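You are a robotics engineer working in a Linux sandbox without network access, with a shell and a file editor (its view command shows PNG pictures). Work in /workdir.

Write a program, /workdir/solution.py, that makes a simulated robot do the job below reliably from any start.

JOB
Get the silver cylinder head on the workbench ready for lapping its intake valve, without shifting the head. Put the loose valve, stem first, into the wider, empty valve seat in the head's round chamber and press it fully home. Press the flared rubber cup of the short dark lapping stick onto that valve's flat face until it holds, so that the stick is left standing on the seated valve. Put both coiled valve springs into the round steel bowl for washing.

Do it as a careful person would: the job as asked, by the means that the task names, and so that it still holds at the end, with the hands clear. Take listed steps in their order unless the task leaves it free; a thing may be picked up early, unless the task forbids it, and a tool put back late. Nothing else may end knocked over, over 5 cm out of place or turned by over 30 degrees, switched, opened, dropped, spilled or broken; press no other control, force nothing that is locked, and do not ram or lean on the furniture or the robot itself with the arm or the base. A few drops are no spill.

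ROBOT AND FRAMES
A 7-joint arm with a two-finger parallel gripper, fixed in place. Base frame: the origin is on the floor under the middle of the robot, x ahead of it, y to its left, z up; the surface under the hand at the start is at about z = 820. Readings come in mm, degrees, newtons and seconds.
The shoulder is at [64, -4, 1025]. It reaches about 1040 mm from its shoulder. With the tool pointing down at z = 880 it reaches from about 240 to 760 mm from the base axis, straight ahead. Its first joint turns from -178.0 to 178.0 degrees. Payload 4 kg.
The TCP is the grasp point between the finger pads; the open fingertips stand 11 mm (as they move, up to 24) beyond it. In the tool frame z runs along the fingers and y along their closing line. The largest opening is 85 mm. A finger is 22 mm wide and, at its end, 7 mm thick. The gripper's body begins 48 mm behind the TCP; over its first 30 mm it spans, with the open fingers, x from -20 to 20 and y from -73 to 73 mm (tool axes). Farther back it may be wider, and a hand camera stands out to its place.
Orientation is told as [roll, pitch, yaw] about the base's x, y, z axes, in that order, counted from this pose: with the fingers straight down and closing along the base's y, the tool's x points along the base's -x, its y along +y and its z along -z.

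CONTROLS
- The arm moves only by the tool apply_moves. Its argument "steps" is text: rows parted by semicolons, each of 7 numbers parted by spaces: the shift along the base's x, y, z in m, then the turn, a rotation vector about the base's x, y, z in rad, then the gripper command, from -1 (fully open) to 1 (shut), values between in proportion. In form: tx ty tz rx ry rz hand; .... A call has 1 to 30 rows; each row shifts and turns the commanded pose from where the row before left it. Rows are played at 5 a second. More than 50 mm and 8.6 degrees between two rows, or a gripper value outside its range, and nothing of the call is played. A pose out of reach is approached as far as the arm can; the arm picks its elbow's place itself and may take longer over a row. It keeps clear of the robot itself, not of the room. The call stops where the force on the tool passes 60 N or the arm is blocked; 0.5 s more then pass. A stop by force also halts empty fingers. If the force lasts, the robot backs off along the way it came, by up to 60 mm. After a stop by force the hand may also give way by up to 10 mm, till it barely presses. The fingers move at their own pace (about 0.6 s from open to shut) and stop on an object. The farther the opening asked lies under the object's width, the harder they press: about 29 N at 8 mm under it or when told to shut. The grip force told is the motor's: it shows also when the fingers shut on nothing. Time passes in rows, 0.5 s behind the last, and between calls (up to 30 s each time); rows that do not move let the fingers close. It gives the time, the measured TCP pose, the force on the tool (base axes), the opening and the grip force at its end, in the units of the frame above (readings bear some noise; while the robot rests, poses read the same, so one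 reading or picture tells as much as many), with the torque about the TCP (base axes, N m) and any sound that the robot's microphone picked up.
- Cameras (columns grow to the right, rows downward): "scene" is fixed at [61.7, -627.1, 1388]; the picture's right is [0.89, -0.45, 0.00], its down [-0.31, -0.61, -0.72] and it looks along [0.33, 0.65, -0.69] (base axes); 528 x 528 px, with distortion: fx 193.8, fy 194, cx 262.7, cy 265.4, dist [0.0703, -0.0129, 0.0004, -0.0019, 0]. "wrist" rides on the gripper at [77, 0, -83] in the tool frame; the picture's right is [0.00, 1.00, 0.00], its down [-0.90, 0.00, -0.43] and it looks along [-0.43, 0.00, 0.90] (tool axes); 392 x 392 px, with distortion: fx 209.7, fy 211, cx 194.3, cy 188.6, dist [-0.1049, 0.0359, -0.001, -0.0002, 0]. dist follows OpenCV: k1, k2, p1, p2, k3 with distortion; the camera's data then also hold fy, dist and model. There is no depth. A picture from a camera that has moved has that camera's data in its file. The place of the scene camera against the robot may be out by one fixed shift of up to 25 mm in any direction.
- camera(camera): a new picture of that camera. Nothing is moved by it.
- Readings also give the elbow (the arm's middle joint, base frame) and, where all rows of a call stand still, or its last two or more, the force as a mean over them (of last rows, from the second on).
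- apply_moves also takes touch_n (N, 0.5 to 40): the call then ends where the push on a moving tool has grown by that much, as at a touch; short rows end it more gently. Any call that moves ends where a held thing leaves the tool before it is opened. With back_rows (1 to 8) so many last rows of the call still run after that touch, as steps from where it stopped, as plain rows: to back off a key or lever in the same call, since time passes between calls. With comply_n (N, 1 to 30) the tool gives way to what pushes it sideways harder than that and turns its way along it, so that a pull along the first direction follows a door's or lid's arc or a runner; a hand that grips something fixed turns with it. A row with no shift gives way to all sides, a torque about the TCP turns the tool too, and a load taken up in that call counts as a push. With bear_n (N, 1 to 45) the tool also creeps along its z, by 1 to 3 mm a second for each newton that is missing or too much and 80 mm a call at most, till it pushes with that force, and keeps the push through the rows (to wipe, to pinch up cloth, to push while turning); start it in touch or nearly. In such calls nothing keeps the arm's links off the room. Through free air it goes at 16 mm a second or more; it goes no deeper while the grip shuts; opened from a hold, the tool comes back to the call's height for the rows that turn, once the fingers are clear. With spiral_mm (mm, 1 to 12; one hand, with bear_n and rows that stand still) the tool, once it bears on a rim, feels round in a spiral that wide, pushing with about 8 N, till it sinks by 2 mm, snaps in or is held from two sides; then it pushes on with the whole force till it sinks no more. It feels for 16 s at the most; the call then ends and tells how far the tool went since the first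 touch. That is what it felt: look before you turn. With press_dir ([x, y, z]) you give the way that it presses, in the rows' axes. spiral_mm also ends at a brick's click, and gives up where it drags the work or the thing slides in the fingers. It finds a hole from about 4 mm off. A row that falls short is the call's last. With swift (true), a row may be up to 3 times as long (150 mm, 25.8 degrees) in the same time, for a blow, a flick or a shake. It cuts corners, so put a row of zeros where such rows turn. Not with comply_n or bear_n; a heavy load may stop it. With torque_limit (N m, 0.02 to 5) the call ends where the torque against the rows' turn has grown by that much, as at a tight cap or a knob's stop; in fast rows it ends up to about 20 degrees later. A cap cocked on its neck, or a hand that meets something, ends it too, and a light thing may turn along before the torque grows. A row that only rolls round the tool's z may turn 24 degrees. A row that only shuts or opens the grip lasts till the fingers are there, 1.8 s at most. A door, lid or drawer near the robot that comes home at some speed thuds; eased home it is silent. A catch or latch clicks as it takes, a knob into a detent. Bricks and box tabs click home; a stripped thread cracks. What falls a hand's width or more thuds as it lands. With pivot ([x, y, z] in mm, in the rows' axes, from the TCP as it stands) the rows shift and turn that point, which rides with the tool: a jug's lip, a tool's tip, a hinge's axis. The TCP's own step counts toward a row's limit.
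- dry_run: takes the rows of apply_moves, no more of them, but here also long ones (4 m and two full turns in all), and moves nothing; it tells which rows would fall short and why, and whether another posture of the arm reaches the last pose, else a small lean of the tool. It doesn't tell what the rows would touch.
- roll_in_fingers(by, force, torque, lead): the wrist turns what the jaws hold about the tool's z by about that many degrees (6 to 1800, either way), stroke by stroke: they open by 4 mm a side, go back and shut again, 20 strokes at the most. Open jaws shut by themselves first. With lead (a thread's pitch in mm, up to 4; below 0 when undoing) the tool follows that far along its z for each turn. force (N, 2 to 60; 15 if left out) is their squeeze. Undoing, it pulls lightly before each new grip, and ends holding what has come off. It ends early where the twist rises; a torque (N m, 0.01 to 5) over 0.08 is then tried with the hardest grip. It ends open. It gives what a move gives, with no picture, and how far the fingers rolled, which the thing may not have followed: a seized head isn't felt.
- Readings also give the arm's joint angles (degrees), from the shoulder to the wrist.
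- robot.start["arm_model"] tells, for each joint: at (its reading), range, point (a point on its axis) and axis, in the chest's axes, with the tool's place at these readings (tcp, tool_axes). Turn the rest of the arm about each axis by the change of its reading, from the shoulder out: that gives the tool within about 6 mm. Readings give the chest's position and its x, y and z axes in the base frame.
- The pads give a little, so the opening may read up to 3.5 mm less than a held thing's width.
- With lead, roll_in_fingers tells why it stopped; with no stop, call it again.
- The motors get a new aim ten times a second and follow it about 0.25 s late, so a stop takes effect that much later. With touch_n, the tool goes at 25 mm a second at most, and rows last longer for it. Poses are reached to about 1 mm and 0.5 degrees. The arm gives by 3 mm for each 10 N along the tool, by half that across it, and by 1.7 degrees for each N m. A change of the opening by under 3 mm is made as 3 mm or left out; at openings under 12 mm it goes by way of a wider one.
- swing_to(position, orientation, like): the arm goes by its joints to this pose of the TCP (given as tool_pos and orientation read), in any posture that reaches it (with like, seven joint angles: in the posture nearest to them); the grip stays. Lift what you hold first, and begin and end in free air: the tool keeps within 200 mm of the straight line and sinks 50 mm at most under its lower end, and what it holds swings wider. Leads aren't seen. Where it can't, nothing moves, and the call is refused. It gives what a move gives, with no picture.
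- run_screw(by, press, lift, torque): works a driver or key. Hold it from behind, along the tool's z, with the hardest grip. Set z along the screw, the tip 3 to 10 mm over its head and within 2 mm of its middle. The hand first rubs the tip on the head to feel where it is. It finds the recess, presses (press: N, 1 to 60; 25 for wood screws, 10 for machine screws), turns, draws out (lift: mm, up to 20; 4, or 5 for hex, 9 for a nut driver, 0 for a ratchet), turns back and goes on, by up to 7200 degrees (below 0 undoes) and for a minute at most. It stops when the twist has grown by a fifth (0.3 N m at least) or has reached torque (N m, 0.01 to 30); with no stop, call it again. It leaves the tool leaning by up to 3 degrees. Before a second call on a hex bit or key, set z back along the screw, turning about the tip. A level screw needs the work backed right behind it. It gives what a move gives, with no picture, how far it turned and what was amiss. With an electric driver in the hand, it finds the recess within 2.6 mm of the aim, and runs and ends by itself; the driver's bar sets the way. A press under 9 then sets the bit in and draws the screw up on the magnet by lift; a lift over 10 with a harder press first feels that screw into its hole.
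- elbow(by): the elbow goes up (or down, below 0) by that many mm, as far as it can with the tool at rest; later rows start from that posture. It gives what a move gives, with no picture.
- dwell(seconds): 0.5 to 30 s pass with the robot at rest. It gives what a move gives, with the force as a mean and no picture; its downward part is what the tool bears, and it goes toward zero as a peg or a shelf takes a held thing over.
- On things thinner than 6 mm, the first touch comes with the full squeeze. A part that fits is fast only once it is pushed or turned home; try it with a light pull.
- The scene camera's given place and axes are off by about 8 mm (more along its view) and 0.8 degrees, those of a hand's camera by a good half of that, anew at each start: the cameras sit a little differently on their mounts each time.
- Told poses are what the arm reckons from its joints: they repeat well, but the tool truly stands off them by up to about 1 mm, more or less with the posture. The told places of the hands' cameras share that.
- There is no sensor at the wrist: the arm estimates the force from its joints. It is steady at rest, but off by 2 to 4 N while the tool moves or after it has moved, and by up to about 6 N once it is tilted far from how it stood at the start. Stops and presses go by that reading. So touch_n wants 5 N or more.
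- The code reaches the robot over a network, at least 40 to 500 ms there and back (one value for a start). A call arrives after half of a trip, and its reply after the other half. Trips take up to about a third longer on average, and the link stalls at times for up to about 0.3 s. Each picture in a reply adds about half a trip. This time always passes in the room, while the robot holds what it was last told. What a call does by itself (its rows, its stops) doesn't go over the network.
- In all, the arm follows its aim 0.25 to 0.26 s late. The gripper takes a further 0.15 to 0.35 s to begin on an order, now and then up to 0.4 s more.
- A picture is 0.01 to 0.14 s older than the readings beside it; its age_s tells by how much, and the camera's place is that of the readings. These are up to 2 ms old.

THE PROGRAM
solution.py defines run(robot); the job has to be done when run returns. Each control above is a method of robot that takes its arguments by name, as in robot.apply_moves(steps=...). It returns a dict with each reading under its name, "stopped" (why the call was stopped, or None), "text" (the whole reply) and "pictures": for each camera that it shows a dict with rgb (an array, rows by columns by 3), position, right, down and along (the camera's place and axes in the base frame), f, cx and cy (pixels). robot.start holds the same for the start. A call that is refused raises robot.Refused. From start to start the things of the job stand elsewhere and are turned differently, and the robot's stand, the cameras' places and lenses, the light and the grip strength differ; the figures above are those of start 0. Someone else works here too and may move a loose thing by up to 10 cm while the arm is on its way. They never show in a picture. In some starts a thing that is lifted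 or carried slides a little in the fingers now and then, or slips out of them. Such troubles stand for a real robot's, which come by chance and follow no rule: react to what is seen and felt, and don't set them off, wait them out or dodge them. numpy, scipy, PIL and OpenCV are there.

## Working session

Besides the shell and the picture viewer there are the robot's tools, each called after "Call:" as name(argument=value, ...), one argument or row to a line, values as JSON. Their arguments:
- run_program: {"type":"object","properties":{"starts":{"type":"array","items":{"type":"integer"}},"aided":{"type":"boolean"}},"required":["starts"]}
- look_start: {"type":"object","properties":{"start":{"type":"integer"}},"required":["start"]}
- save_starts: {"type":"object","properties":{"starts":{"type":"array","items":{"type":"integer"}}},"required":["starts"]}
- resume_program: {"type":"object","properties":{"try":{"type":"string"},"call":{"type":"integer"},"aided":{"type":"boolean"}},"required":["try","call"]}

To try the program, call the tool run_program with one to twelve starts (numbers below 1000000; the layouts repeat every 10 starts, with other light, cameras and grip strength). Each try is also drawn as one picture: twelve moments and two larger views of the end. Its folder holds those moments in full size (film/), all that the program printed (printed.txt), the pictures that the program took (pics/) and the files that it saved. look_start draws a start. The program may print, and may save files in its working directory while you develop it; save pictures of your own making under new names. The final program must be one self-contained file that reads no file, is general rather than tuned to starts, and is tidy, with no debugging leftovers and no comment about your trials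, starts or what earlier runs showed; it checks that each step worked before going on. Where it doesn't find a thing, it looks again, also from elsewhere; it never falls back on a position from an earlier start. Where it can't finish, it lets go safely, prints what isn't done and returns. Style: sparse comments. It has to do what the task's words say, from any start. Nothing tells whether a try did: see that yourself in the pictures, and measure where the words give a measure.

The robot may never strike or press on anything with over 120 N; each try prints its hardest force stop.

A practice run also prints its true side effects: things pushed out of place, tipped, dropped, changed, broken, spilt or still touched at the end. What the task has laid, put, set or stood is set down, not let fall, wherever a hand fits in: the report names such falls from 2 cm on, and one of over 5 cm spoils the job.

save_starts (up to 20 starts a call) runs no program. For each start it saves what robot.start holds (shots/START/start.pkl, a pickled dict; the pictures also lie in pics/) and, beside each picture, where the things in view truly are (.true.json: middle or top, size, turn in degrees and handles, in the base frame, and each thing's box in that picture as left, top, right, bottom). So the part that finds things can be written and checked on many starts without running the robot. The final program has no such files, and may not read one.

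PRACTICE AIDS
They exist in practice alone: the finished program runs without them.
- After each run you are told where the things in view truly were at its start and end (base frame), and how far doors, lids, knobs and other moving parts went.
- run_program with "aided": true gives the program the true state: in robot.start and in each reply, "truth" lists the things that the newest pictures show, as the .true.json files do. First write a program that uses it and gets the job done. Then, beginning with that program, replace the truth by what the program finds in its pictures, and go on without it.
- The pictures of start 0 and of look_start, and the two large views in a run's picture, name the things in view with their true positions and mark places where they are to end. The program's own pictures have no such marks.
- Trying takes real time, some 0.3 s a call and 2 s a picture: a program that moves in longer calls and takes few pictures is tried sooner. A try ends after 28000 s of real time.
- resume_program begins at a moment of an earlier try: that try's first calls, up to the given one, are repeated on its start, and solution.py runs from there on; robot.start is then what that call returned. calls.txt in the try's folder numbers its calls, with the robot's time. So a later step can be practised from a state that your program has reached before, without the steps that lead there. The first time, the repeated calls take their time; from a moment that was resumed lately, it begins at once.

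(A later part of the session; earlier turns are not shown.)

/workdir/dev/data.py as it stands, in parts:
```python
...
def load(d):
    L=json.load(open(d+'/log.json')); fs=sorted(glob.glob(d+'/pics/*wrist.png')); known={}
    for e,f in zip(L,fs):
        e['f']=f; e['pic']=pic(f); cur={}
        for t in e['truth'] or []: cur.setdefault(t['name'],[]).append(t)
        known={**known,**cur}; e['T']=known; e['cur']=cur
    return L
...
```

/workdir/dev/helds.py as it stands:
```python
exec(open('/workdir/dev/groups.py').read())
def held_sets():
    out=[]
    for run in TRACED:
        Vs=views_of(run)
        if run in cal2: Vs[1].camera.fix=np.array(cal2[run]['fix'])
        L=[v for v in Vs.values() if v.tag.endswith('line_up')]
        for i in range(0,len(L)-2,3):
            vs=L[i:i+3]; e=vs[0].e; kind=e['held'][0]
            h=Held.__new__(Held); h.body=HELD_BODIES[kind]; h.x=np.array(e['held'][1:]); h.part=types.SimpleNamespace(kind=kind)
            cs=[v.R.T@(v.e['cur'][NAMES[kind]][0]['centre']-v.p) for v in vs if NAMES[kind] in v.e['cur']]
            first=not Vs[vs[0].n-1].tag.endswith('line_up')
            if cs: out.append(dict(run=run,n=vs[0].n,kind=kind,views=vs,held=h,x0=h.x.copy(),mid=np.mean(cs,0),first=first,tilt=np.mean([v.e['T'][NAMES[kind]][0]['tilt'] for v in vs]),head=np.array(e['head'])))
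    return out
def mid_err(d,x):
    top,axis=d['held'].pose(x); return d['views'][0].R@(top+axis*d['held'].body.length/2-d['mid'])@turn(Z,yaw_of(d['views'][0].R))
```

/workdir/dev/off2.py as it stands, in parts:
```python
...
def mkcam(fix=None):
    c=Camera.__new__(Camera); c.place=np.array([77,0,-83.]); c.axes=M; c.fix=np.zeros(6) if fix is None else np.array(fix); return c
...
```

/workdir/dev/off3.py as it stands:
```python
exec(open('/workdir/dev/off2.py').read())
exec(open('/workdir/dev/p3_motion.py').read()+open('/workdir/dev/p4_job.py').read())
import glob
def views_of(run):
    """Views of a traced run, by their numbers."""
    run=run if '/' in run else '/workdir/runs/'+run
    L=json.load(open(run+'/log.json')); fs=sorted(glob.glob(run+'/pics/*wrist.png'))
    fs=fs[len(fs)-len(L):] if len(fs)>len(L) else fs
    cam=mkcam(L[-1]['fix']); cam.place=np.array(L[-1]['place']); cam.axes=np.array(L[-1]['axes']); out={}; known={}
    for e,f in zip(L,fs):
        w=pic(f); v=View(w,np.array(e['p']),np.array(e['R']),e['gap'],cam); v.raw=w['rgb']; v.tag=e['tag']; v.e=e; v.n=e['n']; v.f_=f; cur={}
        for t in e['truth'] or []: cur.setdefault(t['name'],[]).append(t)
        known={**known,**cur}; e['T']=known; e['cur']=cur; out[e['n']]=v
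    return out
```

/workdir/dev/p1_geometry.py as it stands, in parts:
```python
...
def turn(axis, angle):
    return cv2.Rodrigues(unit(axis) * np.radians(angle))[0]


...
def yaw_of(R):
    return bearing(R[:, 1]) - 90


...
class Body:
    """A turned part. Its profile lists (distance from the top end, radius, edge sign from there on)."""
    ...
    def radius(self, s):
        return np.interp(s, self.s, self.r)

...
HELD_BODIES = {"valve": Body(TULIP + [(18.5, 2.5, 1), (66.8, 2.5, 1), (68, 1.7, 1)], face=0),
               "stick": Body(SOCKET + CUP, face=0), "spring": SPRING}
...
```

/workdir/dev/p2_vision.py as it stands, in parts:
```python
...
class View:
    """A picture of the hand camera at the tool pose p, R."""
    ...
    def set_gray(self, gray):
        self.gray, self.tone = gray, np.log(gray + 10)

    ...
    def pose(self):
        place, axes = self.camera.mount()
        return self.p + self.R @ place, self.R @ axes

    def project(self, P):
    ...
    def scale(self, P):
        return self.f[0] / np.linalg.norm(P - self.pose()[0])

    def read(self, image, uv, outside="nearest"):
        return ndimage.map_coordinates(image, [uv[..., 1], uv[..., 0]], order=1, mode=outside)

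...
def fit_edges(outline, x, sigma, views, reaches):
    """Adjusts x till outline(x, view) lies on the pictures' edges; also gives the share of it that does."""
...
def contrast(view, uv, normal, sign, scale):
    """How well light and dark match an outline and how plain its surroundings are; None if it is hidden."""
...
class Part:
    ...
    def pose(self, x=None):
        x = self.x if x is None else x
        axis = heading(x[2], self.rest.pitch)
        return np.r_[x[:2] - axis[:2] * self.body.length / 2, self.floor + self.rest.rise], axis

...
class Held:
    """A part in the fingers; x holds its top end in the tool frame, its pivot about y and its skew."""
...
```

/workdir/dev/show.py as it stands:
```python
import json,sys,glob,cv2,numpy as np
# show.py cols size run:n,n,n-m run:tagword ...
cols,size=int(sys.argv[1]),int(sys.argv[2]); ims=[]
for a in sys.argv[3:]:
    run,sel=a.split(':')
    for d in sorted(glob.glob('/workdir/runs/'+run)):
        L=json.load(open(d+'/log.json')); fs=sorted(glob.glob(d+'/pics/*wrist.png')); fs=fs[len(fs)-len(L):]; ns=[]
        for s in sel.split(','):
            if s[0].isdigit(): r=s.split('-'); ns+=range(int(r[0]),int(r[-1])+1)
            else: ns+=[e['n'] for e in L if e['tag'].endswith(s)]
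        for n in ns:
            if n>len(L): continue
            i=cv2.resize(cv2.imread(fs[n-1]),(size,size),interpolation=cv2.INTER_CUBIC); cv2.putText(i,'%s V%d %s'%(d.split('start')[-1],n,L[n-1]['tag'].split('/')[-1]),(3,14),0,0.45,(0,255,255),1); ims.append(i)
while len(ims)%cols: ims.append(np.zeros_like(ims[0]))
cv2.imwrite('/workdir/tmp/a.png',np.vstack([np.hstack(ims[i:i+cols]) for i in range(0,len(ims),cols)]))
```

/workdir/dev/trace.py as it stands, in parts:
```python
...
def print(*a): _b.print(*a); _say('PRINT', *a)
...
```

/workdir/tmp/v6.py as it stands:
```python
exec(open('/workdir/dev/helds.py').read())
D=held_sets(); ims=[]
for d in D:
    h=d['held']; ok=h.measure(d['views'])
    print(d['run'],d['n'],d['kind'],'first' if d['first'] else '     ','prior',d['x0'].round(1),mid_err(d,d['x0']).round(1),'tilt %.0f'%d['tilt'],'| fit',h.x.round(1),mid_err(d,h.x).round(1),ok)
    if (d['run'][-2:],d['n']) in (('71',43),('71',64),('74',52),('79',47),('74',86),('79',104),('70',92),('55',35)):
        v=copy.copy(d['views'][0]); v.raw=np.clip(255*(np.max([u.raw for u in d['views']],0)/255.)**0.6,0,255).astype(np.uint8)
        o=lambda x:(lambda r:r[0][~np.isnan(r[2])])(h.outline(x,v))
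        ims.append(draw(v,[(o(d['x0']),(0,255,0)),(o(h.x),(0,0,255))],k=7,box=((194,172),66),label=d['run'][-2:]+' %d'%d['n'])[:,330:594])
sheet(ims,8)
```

```bash
cd /workdir; ls runs/023_start71/pics | head -5; ls runs/023_start71/pics | tail -3
sed -i "s|fs=sorted(glob.glob(run+'/pics/\*wrist.png'))|fs=sorted(glob.glob(run+'/pics/*wrist.png'),key=lambda f:int(f.split('/')[-1].split('_')[0]))|" dev/off3.py
sed -i "s|fs=sorted(glob.glob(d+'/pics/\*wrist.png'))|fs=sorted(glob.glob(d+'/pics/*wrist.png'),key=lambda f:int(f.split('/')[-1].split('_')[0]))|" dev/show.py
grep -n "key=" dev/off3.py dev/show.py; cat dev/off2.py dev/off.py | head -80; time python3 tmp/v6.py
```

```text
000_scene.json
000_scene.png
000_wrist.json
000_wrist.png
006_wrist.json
913_wrist.png
915_wrist.json
915_wrist.png
dev/off3.py:7:    L=json.load(open(run+'/log.json')); fs=sorted(glob.glob(run+'/pics/*wrist.png'),key=lambda f:int(f.split('/')[-1].split('_')[0]))
dev/show.py:7:        L=json.load(open(d+'/log.json')); fs=sorted(glob.glob(d+'/pics/*wrist.png'),key=lambda f:int(f.split('/')[-1].split('_')[0])); fs=fs[len(fs)-len(L):]; ns=[]
import sys,json,time,types; sys.path.insert(0,'/workdir/dev')
exec(open('/workdir/dev/p1_geometry.py').read()+open('/workdir/dev/p2_vision.py').read())
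from data import *
np.set_printoptions(precision=2,suppress=True,linewidth=200)
M=Rot.from_matrix(np.array([[0,1,0],[-0.9026,0,-0.4305],[-0.4305,0,0.9026]]).T).as_matrix()
cal=json.load(open('/workdir/tmp/cal1.json'))
def mkcam(fix=None):
    c=Camera.__new__(Camera); c.place=np.array([77,0,-83.]); c.axes=M; c.fix=np.zeros(6) if fix is None else np.array(fix); return c
def mk(e,cam):
    w=e['pic']; A=Rot.from_matrix(np.array([w['right'],w['down'],w['along']]).T).as_matrix(); R=A@M.T
    v=View(w,np.array(w['position'])-R@[77,0,-83],R,e['gap'],cam); v.raw=w['rgb']; v.tag=e['tag']; v.e=e
    return v
def draw(v,pts=(),k=3,box=None,label=None):
    im=cv2.resize(v.raw[...,::-1].copy(),None,fx=k,fy=k,interpolation=cv2.INTER_CUBIC)
    for uv,col in pts:
        for p in np.reshape(uv,(-1,2)):
            if np.abs(p).max()<2000: cv2.circle(im,tuple(int(a) for a in np.round(((p+0.5)*k-0.5)*16)),12,col,-1,cv2.LINE_AA,4)
    if box is not None:
        c,h=box; im=cv2.getRectSubPix(im,(2*h*k,2*h*k),tuple(float(a) for a in np.round((np.array(c)+.5)*k)+.5))
    if label: cv2.putText(im,label,(3,14),0,0.45,(0,255,255),1)
    return im
def sheet(ims,cols,out='/workdir/tmp/a.png'):
    ims=list(ims)
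    while len(ims)%cols: ims.append(np.zeros_like(ims[0]))
    cv2.imwrite(out,np.vstack([np.hstack(ims[i:i+cols]) for i in range(0,len(ims),cols)]))
import sys,json,time; sys.path.insert(0,'/workdir/dev')
from v0 import *
from data import *
np.set_printoptions(precision=2,suppress=True,linewidth=200)
M=Rot.from_matrix(np.array([[0,1,0],[-0.9026,0,-0.4305],[-0.4305,0,0.9026]]).T).as_matrix()
def mk(e,fix,cls=None):
    w=e['pic']; A=Rot.from_matrix(np.array([w['right'],w['down'],w['along']]).T).as_matrix(); R=A@M.T
    v=(cls or View)(w,np.array(w['position'])-R@[77,0,-83],R,e['gap'],fix); v.raw=w['rgb']; v.tag=e['tag']; v.e=e
    return v
def head_truth(L):
    t=L[9]['T']['cylinder head'][0]; y=t['yaw']+180
    return np.r_[np.array(t['centre'])+turn(Z,y)@[-11,4.8,45],y]
def draw(v,pts=(),k=3,box=None,label=None):
    im=cv2.resize(v.raw[...,::-1].copy(),None,fx=k,fy=k,interpolation=cv2.INTER_CUBIC)
    for uv,col in pts:
        for p in np.reshape(uv,(-1,2)): cv2.circle(im,tuple(int(a) for a in np.round(((p+0.5)*k-0.5)*16)),12,col,-1,cv2.LINE_AA,4)
    if box is not None:
        c,h=box; im=cv2.getRectSubPix(im,(2*h*k,2*h*k),tuple(float(a) for a in np.round((np.array(c)+.5)*k)+.5))
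    if label: cv2.putText(im,label,(3,14),0,0.45,(0,255,255),1)
    return im
def sheet(ims,cols,out='/workdir/tmp/a.png'):
    ims=list(ims)
    while len(ims)%cols: ims.append(np.zeros_like(ims[0]))
    cv2.imwrite(out,np.vstack([np.hstack(ims[i:i+cols]) for i in range(0,len(ims),cols)]))
021_start49 20 valve first prior [ 0.   0.  17.7 54.8  0.1] [ 0.1 -0.5  0.1] tilt 1 | fit [-0.  -0.  18.4 54.7  1.2] [ 0.7  0.1 -0.2] True
022_start51 14 valve first prior [-0.3 -0.  15.5 64.7 -0.1] [-0.6 -0.8  0.1] tilt 1 | fit [-0.5 -0.2 16.4 65.3  0.6] [-0.  -0.5 -0.1] True
022_start51 21 stick first prior [  2.    0.    2.6 -12.    0.6] [-0.3  0.4 -0.6] tilt 0 | fit [  2.5   0.    2.3 -12.9   0.1] [-0.2  0.1 -0.2] True
022_start52 14 valve first prior [-0.6  0.  16.5 64.6 -0.1] [-0.5  0.4  1. ] tilt 2 | fit [-0.8 -0.2 18.1 64.2 -0.3] [1.3 0.1 0.6] True
022_start52 21 stick first prior [  2.2  -0.    1.9 -12.3  -0.2] [ 0.1 -0.7  1. ] tilt 0 | fit [  3.   -0.2   2.  -13.   -0.1] [-0.3 -0.9  1. ] True
022_start53 14 valve first prior [-0.7 -0.  16.3 64.7  0.4] [-0.  -0.  -0.1] tilt 1 | fit [-1.2 -0.  17.  64.   0.6] [1.2 0.1 0.1] True
022_start53 21 stick first prior [  3.6   0.    2.  -20.    0. ] [0.2 0.2 0.1] tilt 0 | fit [  4.1   0.1   3.  -20.8   0. ] [-0.1  0.3 -0.6] True
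022_start54 14 valve first prior [-0.8  0.  16.2 64.5 -0.4] [ 0.8 -0.3  0.1] tilt 0 | fit [-1.3 -0.1 17.3 65.3 -0.2] [ 1.5 -0.3 -0. ] True
022_start54 21 stick first prior [  2.4  -0.    2.3 -12.2   0.1] [ 0.4 -0.5 -0.2] tilt 0 | fit [  3.2  -0.3   2.5 -13.1   0. ] [ 0.2 -0.9 -0.3] True
022_start55 35 valve first prior [-1.1 -0.  18.8 54.7 -0.4] [-4.  -0.4  0.3] tilt 5 | fit [-2.5  0.3 22.3 51.1 -0.4] [ 1.8 -0.1 -0.5] True
022_start55 42 stick first prior [  1.7   0.    2.3 -12.2  -0.3] [ 0.9  0.5 -0.3] tilt 1 | fit [  1.   -0.1   2.5 -11.6   0.3] [ 1.3  0.7 -0.6] True
022_start56 14 valve first prior [-1.   0.  16.4 64.6 -0. ] [-0.7 -0.4 -0.2] tilt 0 | fit [-1.3 -0.1 17.4 65.   0.5] [ 0.1 -0.2 -0.3] True
022_start56 21 stick first prior [  1.9  -0.    2.  -12.3  -0.1] [-0.2  0.3  0.4] tilt 0 | fit [  1.8  -0.2   1.7 -11.9   0.1] [-0.3  0.2  0.7] True
022_start57 14 valve first prior [-0.3  0.  16.6 64.6  0.5] [ 0.8 -0.  -0.3] tilt 0 | fit [-0.7 -0.  17.1 64.6  1.2] [ 1.4  0.4 -0.1] True
022_start57 21 stick first prior [  1.7  -0.    2.9 -11.9  -0.1] [ 0.6 -0.1 -0.5] tilt 0 | fit [  2.2  -0.3   3.5 -12.7   0.3] [ 0.5 -0.2 -0.9] True
022_start58 14 valve first prior [-1.1 -0.  16.8 64.6 -0. ] [0.3 0.1 0.1] tilt 1 | fit [-1.2 -0.2 17.7 64.5  0.5] [ 1.2  0.2 -0.2] True
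022_start58 21 stick first prior [  2.1  -0.    2.6 -12.1   0.1] [ 0.4 -0.4 -0.1] tilt 0 | fit [  1.3  -0.3   2.6 -11.6   0.3] [ 0.9 -0.5 -0.2] True
022_start59 17 valve first prior [-0.2  0.  16.3 64.6 -0. ] [ 0.2 -0.7 -0.9] tilt 1 | fit [-0.6  0.1 16.8 64.2  0.9] [ 1.  -0.  -0.7] True
022_start59 24 stick first prior [  1.5   0.    1.9 -11.8   0.3] [-0.2  0.7  1.8] tilt 0 | fit [  1.6  -0.4   2.3 -11.8   0.5] [-0.4  0.4  1.5] True
022_start60 14 valve first prior [ 0.  -0.  16.2 64.5  0.1] [ 0.5 -0.6 -0.2] tilt 1 | fit [-0.3 -0.  17.1 65.1  1.1] [ 1.1 -0.  -0.3] True
022_start60 21 stick first prior [  2.8  -0.    1.8 -12.   -0.3] [-0.  -0.2 -0.9] tilt 0 | fit [  3.6  -0.2   1.9 -12.9   0. ] [-0.4 -0.2 -0.8] True
022_start63 14 valve first prior [-0.4 -0.  17.4 64.7  0.3] [ 0.1 -0.1 -0.2] tilt 0 | fit [-0.4 -0.2 17.3 63.5  0.2] [ 0.7 -0.3 -0.1] True
022_start63 24 stick first prior [  3.   -0.    2.7 -19.9   0. ] [ 0.2 -0.1 -0.3] tilt 0 | fit [  3.5   0.1   3.4 -20.8  -0.3] [-0.  -0.2 -0.7] True
023_start70 47 valve first prior [-0.7  0.  17.8 54.6 -0. ] [ 0.7 -0.   0.6] tilt 0 | fit [-0.6 -0.3 18.3 54.7 -0.4] [ 0.9 -0.6  0.3] True
023_start70 81 stick first prior [-12.8  -0.1  17.5  70.7   0.3] [-0.8 -0.6  0.4] tilt 1 | fit [-12.    0.   18.2  65.2   0.1] [ 2.8 -0.6 -0.4] True
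023_start70 84 stick       prior [-12.    0.   18.2  65.2   0.1] [ 3.2 -0.1 -0.1] tilt 4 | fit [-12.2   0.   18.5  66.1   0.1] [ 3.  -0.2 -0. ] True
023_start70 92 stick first prior [-11.9   0.   18.5  65.7  -0.1] [ 0.6 -0.3  3. ] tilt 0 | fit [-9.4 -0.1 19.5 66.  -0. ] [ 0.2 -0.4  0.3] True
023_start71 43 valve first prior [-0.6 -0.  18.1 54.6  0.3] [-0.3 -0.2 -0.1] tilt 1 | fit [-1.5 -0.1 18.9 48.1  0.8] [4.7 0.1 0.4] True
023_start71 46 valve       prior [-1.5 -0.1 18.9 48.1  0.8] [ 4.6 -0.2  0. ] tilt 6 | fit [-1.7 -0.1 19.  47.8  0.9] [ 5.  -0.2  0. ] True
023_start71 49 valve       prior [-1.7 -0.1 19.  47.8  0.9] [4.  0.5 0.7] tilt 4 | fit [-3.  -0.1 22.3 49.2  0.3] [ 6.5  0.2 -0.5] True
023_start71 52 valve       prior [-3.  -0.1 22.3 49.2  0.3] [ 6.2  0.2 -0.6] tilt 2 | fit [-3.7 -0.1 23.4 49.4  0.3] [ 7.3  0.2 -0.7] True
023_start71 55 valve       prior [-3.7 -0.1 23.4 49.4  0.3] [ 6.7  0.1 -0.4] tilt 1 | fit [-5.9  0.  27.  51.3  0.4] [ 9.8  0.2 -1. ] True
023_start71 64 valve first prior [-0.9  0.  17.8 54.3 -0.1] [-0.3 -0.4  0.5] tilt 1 | fit [-1.6  0.  18.9 48.2  0.6] [4.6 0.  0.6] True
023_start71 67 valve       prior [-1.6  0.  18.9 48.2  0.6] [4.3 0.3 0.4] tilt 6 | fit [-1.8 -0.  19.1 47.7  0.6] [4.9 0.3 0.4] True
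023_start71 70 valve       prior [-1.8 -0.  19.1 47.7  0.6] [ 4.2 -0.1  0.2] tilt 4 | fit [-3.3  0.  21.5 48.4  0.5] [ 6.5 -0.1 -0.3] True
023_start71 73 valve       prior [-3.3  0.  21.5 48.4  0.5] [ 5.7  0.  -0.3] tilt 2 | fit [-4.9  0.  23.9 49.1  0.6] [ 8.2  0.1 -0.7] True
023_start71 76 valve       prior [-4.9  0.  23.9 49.1  0.6] [ 6.6  0.1 -0.6] tilt 1 | fit [-4.4 -0.  22.8 45.7  0.7] [ 7.4  0.1 -0.2] True
023_start73 66 valve first prior [ 0.3 -0.  17.8 54.5  0.1] [-0.  -0.2 -0.3] tilt 0 | fit [-1.1  0.1 20.6 55.8  0.2] [ 2.3 -0.1 -0.7] True
023_start74 52 valve first prior [-0.6 -0.  17.3 54.8  0.1] [ 0.  -0.2 -0.2] tilt 0 | fit [-1.2 -0.  18.4 55.2  0.3] [ 1.1 -0.1 -0.4] True
023_start74 86 stick first prior [-12.2  -0.   17.6  65.5   0.2] [0.1 0.1 0.6] tilt 0 | fit [-11.9   0.3  19.4  63.3  -0.3] [ 2.8  0.3 -0.3] True
023_start74 94 stick first prior [-11.9   0.1  17.3  65.6  -0.3] [-0.2 -0.3  0.8] tilt 0 | fit [-10.9   0.3  18.9  61.9  -0.3] [ 2.9  0.  -0.7] True
023_start75 47 valve first prior [-1.3  0.  17.9 54.2 -0. ] [ 0.  -0.9  0.1] tilt 1 | fit [-1.7  0.  18.9 54.5  0.9] [ 0.9 -0.3 -0.2] True
023_start75 86 stick first prior [-12.1   0.   18.4  65.8  -0. ] [ 0.6 -0.   0.7] tilt 1 | fit [-11.9   0.2  20.5  65.   -0.5] [ 2.9 -0.1 -0.3] True
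023_start79 47 valve first prior [-0.8  0.  17.5 54.6 -0.1] [ 0.1 -0.2 -0.3] tilt 1 | fit [-1.3  0.1 18.3 55.   0.3] [ 0.9  0.2 -0.3] True
023_start79 50 valve       prior [-1.3  0.1 18.3 55.   0.3] [ 1.9  0.2 -0.2] tilt 1 | fit [-1.6  0.1 18.7 56.2  0.2] [ 1.7  0.1 -0.2] True
023_start79 104 stick first prior [-11.8  -0.   18.5  70.5   0.1] [ 1.  -0.1 -0.2] tilt 0 | fit [-12.    0.3  19.5  65.5  -0.4] [ 4.9 -0.1 -0.2] True
023_start79 107 stick       prior [-12.    0.3  19.5  65.5  -0.4] [ 4.6 -0.2 -0.9] tilt 5 | fit [-11.9   0.4  19.3  64.9  -0.6] [ 4.7 -0.2 -0.9] True
023_start79 115 stick first prior [-11.5   0.1  18.1  65.9  -0.3] [ 1.1 -0.   0.4] tilt 1 | fit [-11.6   0.4  20.4  65.6  -0.5] [ 3.4  0.2 -0.4] True
real	1m4.820s
user	0m58.227s
sys	0m6.199s
```

View /workdir/tmp/a.png

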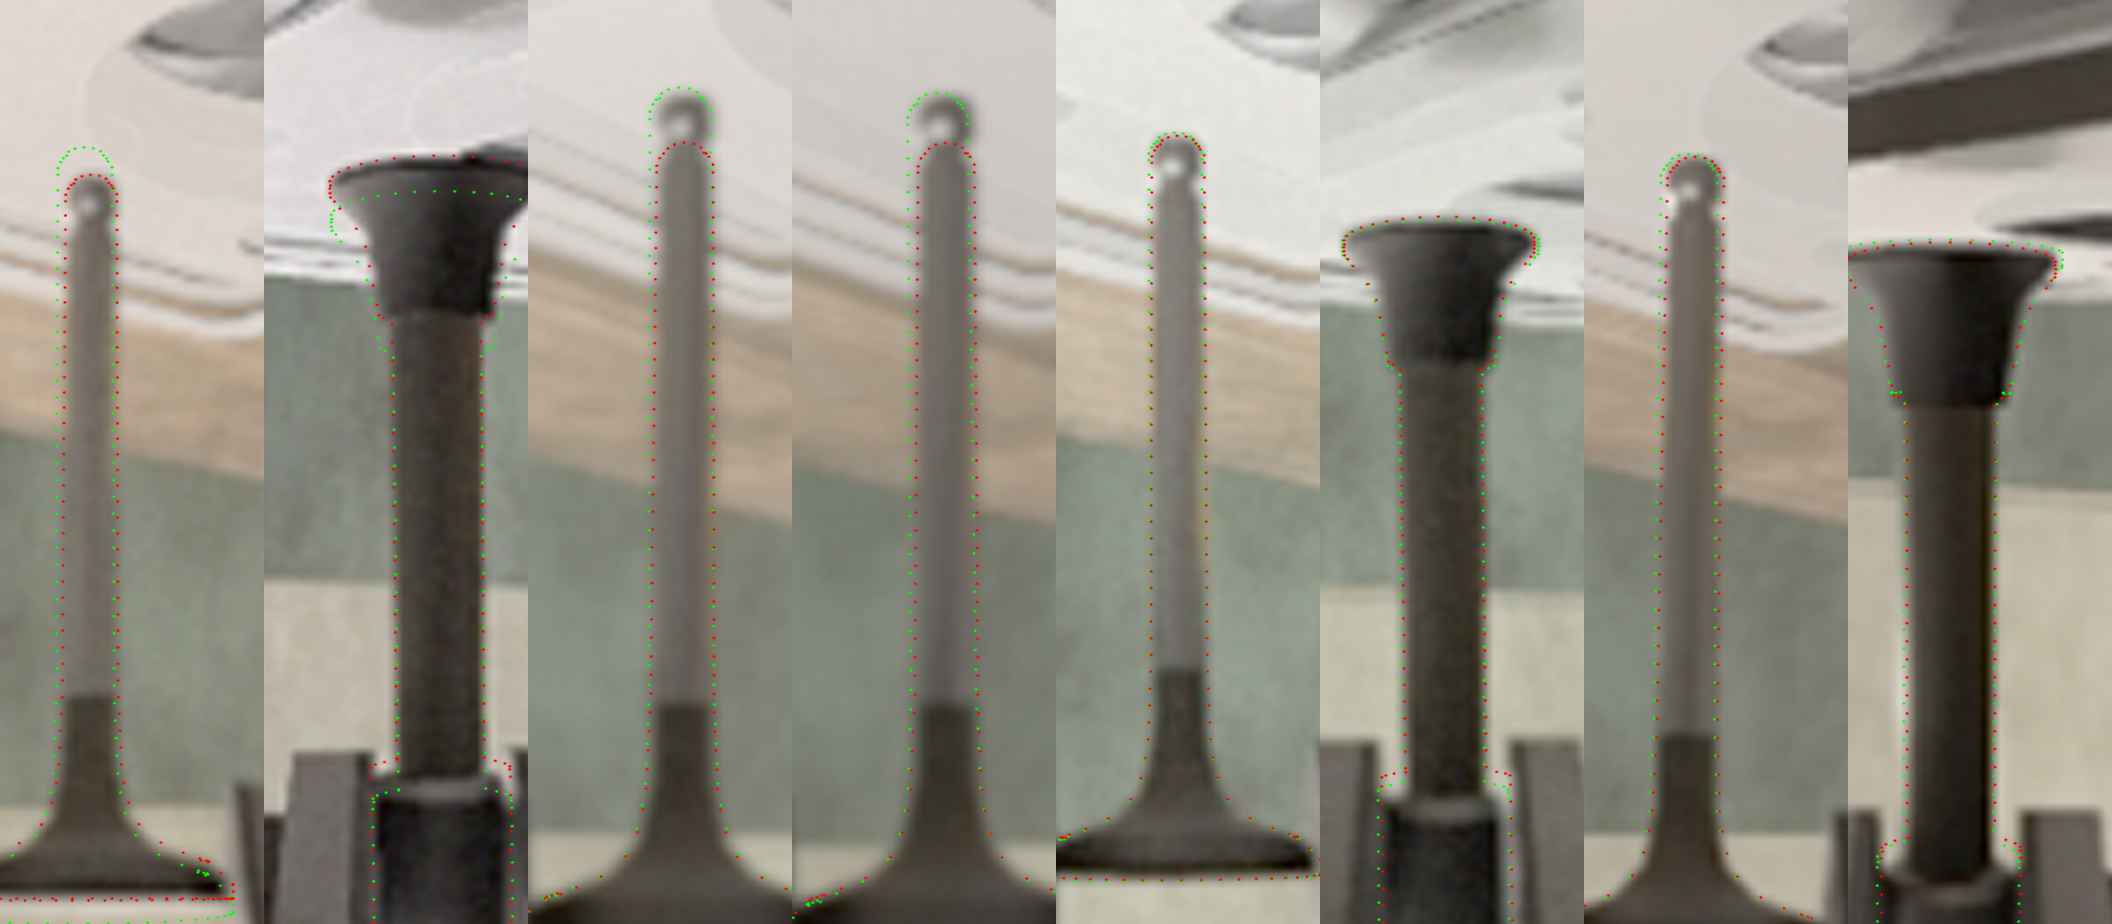

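```bash
cd /workdir
cat > tmp/h0.py <<'E'
exec(open('/workdir/dev/helds.py').read())
D=held_sets(); out=[]
for d in D:
    v=d['views'][0]
    out.append(dict(run=d['run'],n=d['n'],kind=d['kind'],x0=d['x0'],mid=d['mid'],first=d['first'],tilt=d['tilt'],raws=[u.raw for u in d['views']],p=v.p,R=v.R,gap=v.e['gap'],f=v.f,c=v.c,dist=v.dist,cam=(v.camera.place,v.camera.axes,v.camera.fix.copy())))
pickle.dump(out,open('/workdir/tmp/helds.pkl','wb')); print(len(out))
E
python3 tmp/h0.py
cat > dev/held2.py <<'E'
exec(open('/workdir/dev/off3.py').read())
import pickle
def load_helds():
    D=pickle.load(open('/workdir/tmp/helds.pkl','rb'))
    for d in D:
        cam=mkcam(d['cam'][2]); cam.place,cam.axes=d['cam'][:2]; d['views']=[]
        for raw in d['raws']:
            v=View(dict(rgb=raw,f=d['f'][0],fy=d['f'][1],cx=d['c'][0],cy=d['c'][1],dist=d['dist']),d['p'],d['R'],d['gap'],cam); v.raw=raw; d['views'].append(v)
        h=Held.__new__(Held); h.body=HELD_BODIES[d['kind']]; h.x=d['x0'].copy(); h.part=types.SimpleNamespace(kind=d['kind']); d['held']=h
    return D
def mid_err(d,x):
    top,axis=d['held'].pose(x); return d['R']@(top+axis*d['held'].body.length/2-d['mid'])@turn(Z,yaw_of(d['R']))
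E
cat > tmp/h1.py <<'E'
exec(open('/workdir/dev/held2.py').read())
D=load_helds()
# widths along the part, in mm, at the prior pose (first sets whose prior agrees with the truth)
for kind,ss in (('valve',[2,3,4,5,6,8,10,13,16,20,30,40,50,58,60,61,62,63,64,65,66,67,68]),('stick',[5,10,15,20,30,40,50,54,56,58,60,62,63,64,65,66])):
  print(kind,ss)
  for d in D:
    if d['kind']!=kind or not d['first'] or d['x0'][3]<20 or np.abs(mid_err(d,d['x0'])).max()>1.2: continue
    v=d['views'][0]; g=np.max([u.gray for u in d['views']],0); top,axis=d['held'].pose(); row=[]; bl=[]
    for s in ss:
        t=np.arange(-16,16.01,0.05); P=v.p+(top+s*axis+t[:,None]*Y)@v.R.T; pr=ndimage.map_coordinates(g,v.project(P).T[::-1],order=3); dg=np.gradient(pr)
        r=d['held'].body.radius(s); l=np.where((t>-r-1.8)&(t<-r+1.8),-dg,-1e9).argmax(); rr=np.where((t>r-1.8)&(t<r+1.8),dg,-1e9).argmax()
        row.append((t[rr]-t[l])/2)
        if s in(30,40,50): bl.append((pr[rr+40]-pr[rr-40])/dg[rr]*0.05*v.scale(P[0])/2.5)
    print(d['run'][-2:],'%3d'%d['n'],'blur %.2f'%np.median(bl),np.array(row).round(1))
E
python3 tmp/h1.py
```

```text
48
valve [2, 3, 4, 5, 6, 8, 10, 13, 16, 20, 30, 40, 50, 58, 60, 61, 62, 63, 64, 65, 66, 67, 68]
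49  20 blur 0.81 [11.8 11.1  9.2  5.4  4.6  3.3  2.9  2.4  2.3  2.4  2.4  2.3  2.4  2.3  2.4  2.2  2.1  2.   1.9  2.1  2.3  2.2  2.1]
51  14 blur 0.58 [11.8 11.   9.9  7.1  5.   3.4  3.   2.5  2.5  2.2  2.1  2.5  2.5  2.4  2.4  2.4  2.3  1.9  1.7  2.4  2.3  2.4  2.1]
52  14 blur 0.68 [11.8 11.4  9.9  6.7  5.4  3.6  3.1  2.5  2.4  2.3  2.1  2.3  1.3  2.3  2.4  2.3  2.3  1.8  1.8  2.3  2.3  2.3  2. ]
53  14 blur 0.86 [11.4  9.7  9.2  5.1  4.3  3.1  2.6  2.1  2.1  2.1  1.9  2.   2.3  2.3  2.2  2.1  2.   1.6  2.   2.3  2.3  2.1  1.8]
54  14 blur 0.73 [11.7 11.2  9.8  5.8  5.   3.4  2.9  2.5  2.3  2.3  2.2  2.2  2.5  2.5  2.5  2.5  2.5  1.9  1.7  2.2  2.5  2.5  2.1]
56  14 blur 1.05 [11.6 11.2  9.7  5.7  4.9  3.4  3.   2.4  2.4  2.4  1.7  1.7  2.   2.4  2.4  2.4  2.4  1.9  1.9  2.2  2.4  2.4  2.2]
57  14 blur 0.98 [11.3 10.3  8.8  5.4  4.5  3.3  2.9  2.4  2.4  2.4  2.1  2.5  2.4  2.3  2.2  2.2  2.2  1.7  1.8  2.3  2.3  2.2  1.9]
58  14 blur 1.18 [11.5 10.8  9.7  5.7  4.9  3.3  2.8  2.3  2.2  2.2  1.4  2.2  1.7  2.4  2.4  2.3  2.3  1.8  1.6  1.9  2.3  2.2  2. ]
59  17 blur 0.77 [11.5 11.   9.1  5.4  4.6  3.2  2.8  2.3  2.2  2.3  2.1  2.2  2.5  2.4  2.5  2.5  2.3  1.8  2.   2.3  2.3  2.2  2. ]
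60  14 blur 1.12 [11.6 11.3  9.8  5.7  5.   3.4  2.9  2.5  2.5  2.3  2.2  1.9  1.7  2.3  2.4  2.3  2.3  1.8  1.8  2.1  2.3  2.4  1.8]
63  14 blur 1.02 [11.   9.6  7.9  5.1  4.3  3.1  2.6  2.2  2.1  2.1  1.3  1.4  2.3  2.3  2.1  2.3  2.1  1.6  1.9  2.3  2.2  2.2  2. ]
70  47 blur 0.77 [11.8 10.8  8.9  6.5  5.   3.5  3.   2.6  2.5  2.6  2.4  2.5  2.5  2.4  2.4  2.3  2.3  2.1  1.7  2.   1.2  2.3  2.2]
71  43 blur 1.21 [11.8  9.9  8.4  5.3  4.5  3.2  2.7  2.3  2.3  2.5  2.1  2.3  2.2  2.2  2.2  2.1  2.1  1.8  1.9  2.2  2.3  2.1  1.9]
71  64 blur 1.07 [11.7 10.   8.6  5.5  4.8  3.3  2.8  2.3  2.3  1.4  1.7  2.3  2.3  2.3  2.2  2.2  2.1  1.8  1.7  2.   2.4  2.3  1.9]
73  66 blur 0.95 [11.7 10.3  9.6  5.   4.3  3.2  2.7  2.3  2.3  2.4  2.2  2.4  2.2  2.3  2.3  2.3  2.   1.8  1.8  2.2  2.4  2.2  1.9]
74  52 blur 0.78 [11.6 10.3  9.3  5.1  4.4  3.3  2.8  2.3  2.3  2.4  2.1  2.2  2.3  2.4  2.3  2.3  2.2  1.8  1.7  2.2  2.3  2.2  1.9]
75  47 blur 1.01 [11.7 10.2  8.5  5.6  5.1  3.3  2.8  2.3  2.4  2.6  2.4  2.4  2.3  2.4  2.3  2.3  2.2  1.9  1.8  2.1  2.3  2.3  2.1]
79  47 blur 0.87 [11.7 10.1  8.   5.7  4.9  3.3  2.9  2.4  2.5  2.5  2.3  2.4  2.3  2.3  2.4  2.3  2.2  1.7  1.8  2.1  2.4  2.3  1.9]
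stick [5, 10, 15, 20, 30, 40, 50, 54, 56, 58, 60, 62, 63, 64, 65, 66]
70  81 blur 0.75 [6.6 6.5 5.4 3.9 3.7 3.8 3.8 3.8 4.6 4.9 5.1 5.5 6.7 6.7 8.4 8.7]
74  86 blur 0.91 [5.2 5.4 5.2 3.6 3.8 3.8 3.8 3.9 4.7 5.  5.3 5.8 6.  7.4 8.4 8.6]
74  94 blur 0.90 [5.7 5.3 6.4 3.7 3.7 3.7 3.7 3.8 4.7 4.8 5.4 5.7 5.8 6.7 7.7 8.6]
75  86 blur 1.04 [6.5 5.3 5.9 3.5 3.6 3.7 3.6 3.8 4.5 4.9 5.2 5.8 5.9 6.5 8.1 8.6]
79 104 blur 0.78 [5.9 5.7 7.1 3.6 3.5 3.6 3.5 4.1 4.6 5.  5.2 5.6 6.4 8.2 8.8 8.7]
79 115 blur 0.74 [5.3 6.5 6.6 3.5 3.5 3.5 3.7 3.7 4.7 5.  5.2 5.5 6.2 7.5 8.3 8.8]
```

```bash
cd /workdir; cat > tmp/h2.py <<'E'
exec(open('/workdir/dev/held2.py').read())
STEM=[(18.5,2.5,1),(61.8,2.5,1),(63,2.0,1),(64.2,2.0,1),(65.2,2.5,1),(67.3,2.5,1),(68,1.9,1)]
TUL=[(0, 12.5, 1), (1.2, 12.5, 1), (3.2, 10.4, 1), (4.2, 7.5, 1), (5.5, 5, 1), (7.5, 3.6, 1), (10, 3, 1),(13,2.55,1)]
CUP2=[(54.9, 3.8, 1), (55, 4.7, 1), (62.5, 5.9, 1), (64, 7.2, 1), (65.2, 8.9, 1), (66, 8.9, 1)]
HELD_BODIES['valve']=Body(TUL+STEM,face=0)
HELD_BODIES['stick']=Body([(0, 5.7, 1), (17, 5.7, 1), (17.1, 3.8, 1)]+CUP2,face=0)
def outline(self,x,view):
    top,axis=self.pose(x); uv,normal,sign=self.body.outline(view.p+view.R@top,view.R@axis,view)
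    return uv-x[5]*normal,normal,sign
def measure(self,views,d):
    view=copy.copy(views[0]); g=np.max([v.gray for v in views],0)
    view.set_gray(cv2.morphologyEx(g,cv2.MORPH_OPEN,np.ones((5,5))) if OPEN else g)
    trials=[]
    for pivot in (0,-5,5,-10,10,-16,16,-24,24):
        x,share=fit_edges(lambda x,v:outline(self,x,v),np.r_[self.x+[0,0,0,pivot,0],0.3],SIG,[view],(6,4,3,2,2))
        uv,normal,sign=outline(self,x,view)
        end=view.project(view.p+view.R@(x[:3]+self.body.length*self.pose(x)[1]))
        near_end=np.linalg.norm(uv-end,axis=1)<2*self.body.r[-1]+3
        match=contrast(view,uv,normal,np.where(near_end,sign,np.nan),1.5) or (0,0)
        trials.append((share+0.5*match[0]*match[1]-0.002*abs(x[3]-self.x[3]),x,share,match))
    return max(trials,key=lambda t:t[0])
D=load_helds(); SIG=(2,0.7,2,5,3,0.3)
for OPEN in (0,1):
  print('OPEN',OPEN)
  for d in D:
    if not d['first']: continue
    sc,x,share,match=measure(d['held'],d['views'],d)
    print(d['run'][-2:],'%3d'%d['n'],d['kind'],'%5.1f'%d['x0'][3],'prior err',mid_err(d,d['x0']).round(1),'| dx',(x-np.r_[d['x0'],0]).round(1),'err',mid_err(d,x).round(1),'%.2f %.2f'%(sc,share),np.round(match,2))
E
python3 tmp/h2.py
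```

```text
OPEN 0
49  20 valve  54.8 prior err [ 0.1 -0.5  0.1] | dx [-0.4 -0.1  1.1  0.7  1.2  0.3] err [ 0.8  0.1 -0.3] 1.34 0.85 [0.98 1.  ]
51  14 valve  64.7 prior err [-0.6 -0.8  0.1] | dx [-0.5 -0.1  1.3  1.3  0.7  0.2] err [ 0.1 -0.5  0. ] 1.30 0.82 [0.98 0.98]
51  21 stick -12.0 prior err [-0.3  0.4 -0.6] | dx [ 0.2  0.1 -0.5 -0.5 -0.5  0.2] err [-0.1  0.1 -0. ] 0.96 0.67 [0.94 0.63]
52  14 valve  64.6 prior err [-0.5  0.4  1. ] | dx [-0.3 -0.1  1.7  0.1 -0.1  0.3] err [1.1 0.2 0.6] 1.30 0.81 [0.98 0.99]
52  21 stick -12.3 prior err [ 0.1 -0.7  1. ] | dx [-0.1 -0.4 -0.3  0.3  0.2  0.2] err [ 0.1 -1.   1.2] 0.98 0.74 [0.7  0.68]
53  14 valve  64.7 prior err [-0.  -0.  -0.1] | dx [-1.   0.3  1.4  0.9  0.1  0.4] err [1.1 0.3 0.1] 1.21 0.76 [0.93 0.97]
53  21 stick -20.0 prior err [0.2 0.2 0.1] | dx [ 0.6  0.2  0.4 -0.5 -0.1  0.3] err [-0.1  0.3 -0. ] 0.77 0.77 [0 0]
54  14 valve  64.5 prior err [ 0.8 -0.3  0.1] | dx [-0.6 -0.   1.4  1.6  0.1  0.2] err [ 1.4 -0.2  0. ] 1.37 0.88 [0.99 1.  ]
54  21 stick -12.2 prior err [ 0.4 -0.5 -0.2] | dx [-0.2 -0.4 -0.2  0.2  0.   0.2] err [ 0.6 -0.9 -0.1] 0.96 0.77 [0.76 0.52]
55  35 valve  54.7 prior err [-4.  -0.4  0.3] | dx [-0.7  0.2  2.6 -4.2  0.3  0.4] err [ 1.1 -0.1 -0.5] 1.24 0.77 [0.99 0.98]
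55  42 stick -12.2 prior err [ 0.9  0.5 -0.3] | dx [-0.  -0.2 -0.1  0.3  0.6  0.3] err [ 0.8  0.6 -0.1] 1.07 0.77 [0.98 0.61]
56  14 valve  64.6 prior err [-0.7 -0.4 -0.2] | dx [-0.5 -0.1  1.3  1.1  0.6  0.2] err [ 0.  -0.1 -0.3] 1.29 0.82 [0.96 0.98]
56  21 stick -12.3 prior err [-0.2  0.3  0.4] | dx [ 0.1 -0.2 -0.2  0.2  0.2  0.1] err [-0.3  0.2  0.6] 0.79 0.79 [0 0]
57  14 valve  64.6 prior err [ 0.8 -0.  -0.3] | dx [-0.7  0.   1.2  1.2  0.8  0.3] err [ 1.5  0.5 -0.1] 1.29 0.80 [0.98 1.  ]
57  21 stick -11.9 prior err [ 0.6 -0.1 -0.5] | dx [-0.4 -0.3 -0.2  0.3  0.3  0.3] err [ 0.8 -0.2 -0.3] 0.75 0.75 [0 0]
58  14 valve  64.6 prior err [0.3 0.1 0.1] | dx [-0.5 -0.   1.5  1.7  0.5  0.4] err [ 0.8  0.3 -0.1] 1.22 0.74 [0.98 0.98]
58  21 stick -12.1 prior err [ 0.4 -0.4 -0.1] | dx [-0.4 -0.2  0.1  0.3  0.2  0.3] err [ 0.6 -0.5 -0.2] 0.94 0.74 [0.93 0.43]
59  17 valve  64.6 prior err [ 0.2 -0.7 -0.9] | dx [-0.8  0.1  1.   0.8  1.   0.3] err [ 1.   0.  -0.6] 1.30 0.82 [0.98 0.97]
59  24 stick -11.8 prior err [-0.2  0.7  1.8] | dx [ 0.5 -0.4  0.6 -0.2  0.2  0.3] err [-0.7  0.3  1.3] 1.03 0.74 [0.97 0.6 ]
60  14 valve  64.5 prior err [ 0.5 -0.6 -0.2] | dx [-0.6 -0.   1.4  1.8  1.   0.3] err [ 1.  -0.  -0.2] 1.23 0.75 [0.99 1.  ]
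60  21 stick -12.0 prior err [-0.  -0.2 -0.9] | dx [-0.1 -0.3 -0.5  0.2  0.5  0.2] err [ 0.1 -0.3 -0.4] 1.05 0.73 [0.96 0.65]
63  14 valve  64.7 prior err [ 0.1 -0.1 -0.2] | dx [-0.8  0.2  1.3  1.3 -0.3  0.5] err [ 0.8 -0.1  0.1] 1.15 0.68 [0.96 0.98]
63  24 stick -19.9 prior err [ 0.2 -0.1 -0.3] | dx [ 0.4  0.1  0.2 -0.4 -0.3  0.3] err [-0.  -0.2 -0.3] 0.64 0.64 [0 0]
70  47 valve  54.6 prior err [ 0.7 -0.   0.6] | dx [ 0.2 -0.3  0.1 -0.  -0.4  0.2] err [ 0.7 -0.6  0.3] 1.34 0.86 [0.95 1.  ]
70  81 stick  70.7 prior err [-0.8 -0.6  0.4] | dx [ 0.4  0.1  1.2 -3.8 -0.2  0. ] err [ 2.4 -0.7 -0.3] 1.11 0.86 [0.99 0.5 ]
70  92 stick  65.7 prior err [ 0.6 -0.3  3. ] | dx [ 2.2 -0.2 -0.   1.8  0.1  0.2] err [-1.4 -0.5  1. ] 1.22 0.83 [0.99 0.8 ]
71  43 valve  54.6 prior err [-0.3 -0.2 -0.1] | dx [-0.4 -0.1  0.5 -0.2  0.5  0.4] err [ 0.5  0.1 -0.1] 1.28 0.80 [0.97 1.  ]
71  64 valve  54.3 prior err [-0.3 -0.4  0.5] | dx [-0.4 -0.   1.1  0.3  0.7  0.4] err [ 0.6 -0.   0.1] 1.24 0.77 [0.94 1.  ]
73  66 valve  54.5 prior err [-0.  -0.2 -0.3] | dx [-1.1  0.1  2.   1.1  0.1  0.3] err [ 1.6 -0.1 -0.6] 1.34 0.85 [0.97 1.  ]
74  52 valve  54.8 prior err [ 0.  -0.2 -0.2] | dx [-0.4  0.1  0.7  0.6  0.1  0.3] err [ 0.5 -0.  -0.3] 1.35 0.87 [0.97 1.  ]
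74  86 stick  65.5 prior err [0.1 0.1 0.6] | dx [ 0.2  0.3  1.5 -2.2 -0.3  0.1] err [ 2.6  0.3 -0.2] 1.20 0.89 [0.99 0.63]
74  94 stick  65.6 prior err [-0.2 -0.3  0.8] | dx [ 1.   0.2  1.5 -3.8  0.1  0.1] err [ 2.8  0.  -0.7] 1.23 0.91 [1.   0.65]
75  47 valve  54.2 prior err [ 0.  -0.9  0.1] | dx [-0.4 -0.   1.1  0.7  1.   0.3] err [ 0.8 -0.3 -0.2] 1.31 0.83 [0.97 0.99]
75  86 stick  65.8 prior err [ 0.6 -0.   0.7] | dx [ 0.6  0.1  1.2 -1.9 -0.4  0.2] err [ 2.5 -0.1 -0.3] 1.20 0.91 [1.  0.6]
79  47 valve  54.6 prior err [ 0.1 -0.2 -0.3] | dx [-0.8  0.1  1.3  1.2  0.4  0.3] err [ 0.9  0.2 -0.3] 1.35 0.86 [0.99 1.  ]
79 104 stick  70.5 prior err [ 1.  -0.1 -0.2] | dx [-0.4  0.2  1.1 -1.6 -0.3  0.3] err [ 3.1 -0.  -0.2] 1.09 0.83 [0.97 0.54]
79 115 stick  65.9 prior err [ 1.1 -0.   0.4] | dx [ 0.4  0.4  1.1 -1.8 -0.2  0.2] err [ 3.   0.3 -0.3] 1.20 0.86 [1.   0.69]
OPEN 1
49  20 valve  54.8 prior err [ 0.1 -0.5  0.1] | dx [-0.2 -0.1  0.7  0.4  1.2  0.3] err [ 0.6  0.1 -0.2] 1.33 0.84 [0.99 1.  ]
51  14 valve  64.7 prior err [-0.6 -0.8  0.1] | dx [-0.4 -0.1  1.2  1.1  0.7  0.2] err [ 0.  -0.5  0. ] 1.27 0.79 [0.99 0.97]
51  21 stick -12.0 prior err [-0.3  0.4 -0.6] | dx [ 0.   0.1 -0.4 -0.4 -0.5  0.2] err [-0.   0.1 -0.2] 0.86 0.58 [0.91 0.61]
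52  14 valve  64.6 prior err [-0.5  0.4  1. ] | dx [-0.3 -0.1  1.7  0.1 -0.1  0.3] err [1.1 0.2 0.6] 1.29 0.80 [1.   0.99]
52  21 stick -12.3 prior err [ 0.1 -0.7  1. ] | dx [-0.5  0.3 -0.4  0.7 -0.3  0.3] err [ 0.2 -0.6  1.3] 0.97 0.74 [0.73 0.62]
53  14 valve  64.7 prior err [-0.  -0.  -0.1] | dx [-1.   0.3  1.5  1.3  0.1  0.5] err [1.  0.3 0.1] 1.22 0.75 [0.98 0.96]
53  21 stick -20.0 prior err [0.2 0.2 0.1] | dx [-0.2  0.2  0.4  0.2 -0.   0.5] err [ 0.1  0.3 -0.3] 0.52 0.52 [0 0]
54  14 valve  64.5 prior err [ 0.8 -0.3  0.1] | dx [-0.5 -0.   1.3  1.5  0.1  0.2] err [ 1.3 -0.2  0. ] 1.34 0.85 [0.99 1.  ]
54  21 stick -12.2 prior err [ 0.4 -0.5 -0.2] | dx [-0.5  0.1 -0.1  0.5 -0.4  0.3] err [ 0.6 -0.6 -0.2] 0.72 0.60 [0.65 0.39]
55  35 valve  54.7 prior err [-4.  -0.4  0.3] | dx [-0.9  0.1  2.9 -3.9  0.3  0.4] err [ 1.2 -0.1 -0.5] 1.23 0.76 [0.99 0.96]
55  42 stick -12.2 prior err [ 0.9  0.5 -0.3] | dx [-0.5  0.3  0.   0.7  0.2  0.4] err [ 0.9  0.9 -0.4] 0.85 0.58 [0.91 0.59]
56  14 valve  64.6 prior err [-0.7 -0.4 -0.2] | dx [-0.5 -0.1  1.3  1.   0.5  0.2] err [ 0.  -0.1 -0.3] 1.26 0.78 [0.99 0.97]
56  21 stick -12.3 prior err [-0.2  0.3  0.4] | dx [-0.2  0.2 -0.2  0.6 -0.   0.3] err [-0.3  0.4  0.6] 0.60 0.60 [0 0]
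57  14 valve  64.6 prior err [ 0.8 -0.  -0.3] | dx [-0.6  0.   1.   1.   0.8  0.3] err [ 1.4  0.5 -0.1] 1.28 0.79 [0.99 1.  ]
57  21 stick -11.9 prior err [ 0.6 -0.1 -0.5] | dx [-0.7  0.1 -0.4  0.8  0.1  0.4] err [ 0.9 -0.  -0.2] 0.72 0.56 [0.76 0.41]
58  14 valve  64.6 prior err [0.3 0.1 0.1] | dx [-0.3  0.   1.3  1.4  0.4  0.4] err [ 0.7  0.3 -0.1] 1.21 0.73 [0.99 0.98]
58  21 stick -12.1 prior err [ 0.4 -0.4 -0.1] | dx [-0.7  0.2  0.1  0.7 -0.1  0.4] err [ 0.7 -0.3 -0.3] 0.83 0.62 [0.82 0.52]
59  17 valve  64.6 prior err [ 0.2 -0.7 -0.9] | dx [-0.6  0.1  0.8  0.5  0.9  0.3] err [ 0.9  0.  -0.6] 1.29 0.81 [0.99 0.97]
59  24 stick -11.8 prior err [-0.2  0.7  1.8] | dx [ 0.1  0.1  0.7  0.1 -0.2  0.3] err [-0.5  0.6  1.2] 0.93 0.66 [0.94 0.57]
60  14 valve  64.5 prior err [ 0.5 -0.6 -0.2] | dx [-0.6 -0.   1.4  1.6  1.   0.3] err [ 1.   0.  -0.2] 1.22 0.74 [0.99 0.99]
60  21 stick -12.0 prior err [-0.  -0.2 -0.9] | dx [-0.6  0.1 -0.2  0.6  0.1  0.3] err [ 0.2 -0.  -0.9] 0.88 0.62 [0.86 0.63]
63  14 valve  64.7 prior err [ 0.1 -0.1 -0.2] | dx [-0.7  0.1  1.1  1.  -0.2  0.5] err [ 0.8 -0.1  0.1] 1.13 0.66 [0.98 0.97]
63  24 stick -19.9 prior err [ 0.2 -0.1 -0.3] | dx [-0.7  0.2  0.3  0.5 -0.5  0.5] err [ 0.4 -0.1 -0.7] 0.63 0.64 [0 0]
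70  47 valve  54.6 prior err [ 0.7 -0.   0.6] | dx [ 0.3 -0.4 -0.2 -0.2 -0.4  0.2] err [ 0.5 -0.6  0.4] 1.35 0.85 [1. 1.]
70  81 stick  70.7 prior err [-0.8 -0.6  0.4] | dx [ 0.3  0.1  1.6 -2.5 -0.3  0.1] err [ 2.1 -0.7 -0.3] 1.04 0.80 [0.98 0.5 ]
70  92 stick  65.7 prior err [ 0.6 -0.3  3. ] | dx [ 2.2 -0.3  0.1  1.8  0.2  0.3] err [-1.3 -0.5  0.9] 1.17 0.81 [0.99 0.73]
71  43 valve  54.6 prior err [-0.3 -0.2 -0.1] | dx [-0.3 -0.   0.4 -0.3  0.5  0.4] err [ 0.4  0.1 -0.1] 1.26 0.77 [0.99 0.99]
71  64 valve  54.3 prior err [-0.3 -0.4  0.5] | dx [-0.   0.   0.5 -0.2  0.6  0.4] err [ 0.2 -0.   0.2] 1.22 0.73 [0.98 1.  ]
73  66 valve  54.5 prior err [-0.  -0.2 -0.3] | dx [-0.5  0.   1.6 -0.1  0.1  0.3] err [ 1.6 -0.1 -0.8] 1.29 0.80 [0.99 1.  ]
74  52 valve  54.8 prior err [ 0.  -0.2 -0.2] | dx [-0.2  0.1  0.2  0.   0.1  0.3] err [ 0.2 -0.  -0.2] 1.35 0.85 [0.99 1.  ]
74  86 stick  65.5 prior err [0.1 0.1 0.6] | dx [ 0.1  0.3  1.8 -1.6 -0.3  0.1] err [ 2.6  0.3 -0.2] 1.14 0.86 [0.98 0.58]
74  94 stick  65.6 prior err [-0.2 -0.3  0.8] | dx [ 0.8  0.2  1.8 -2.9  0.1  0.1] err [ 2.7  0.  -0.7] 1.16 0.84 [0.99 0.65]
75  47 valve  54.2 prior err [ 0.  -0.9  0.1] | dx [-0.2 -0.   0.6  0.3  1.   0.4] err [ 0.5 -0.3 -0.1] 1.31 0.82 [0.99 0.99]
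75  86 stick  65.8 prior err [ 0.6 -0.   0.7] | dx [ 0.5  0.2  1.3 -1.8 -0.5  0.3] err [ 2.6 -0.1 -0.3] 1.14 0.86 [0.99 0.56]
79  47 valve  54.6 prior err [ 0.1 -0.2 -0.3] | dx [-0.4  0.1  0.5  0.4  0.4  0.3] err [ 0.5  0.2 -0.2] 1.32 0.83 [1. 1.]
79 104 stick  70.5 prior err [ 1.  -0.1 -0.2] | dx [ 0.   0.3  0.4 -5.4 -0.4  0.3] err [ 4.5 -0.  -0.2] 1.05 0.78 [0.98 0.56]
79 115 stick  65.9 prior err [ 1.1 -0.   0.4] | dx [0.1 0.2 1.4 0.9 0.1 0.4] err [ 1.8  0.3 -0.2] 1.12 0.82 [0.99 0.62]
```

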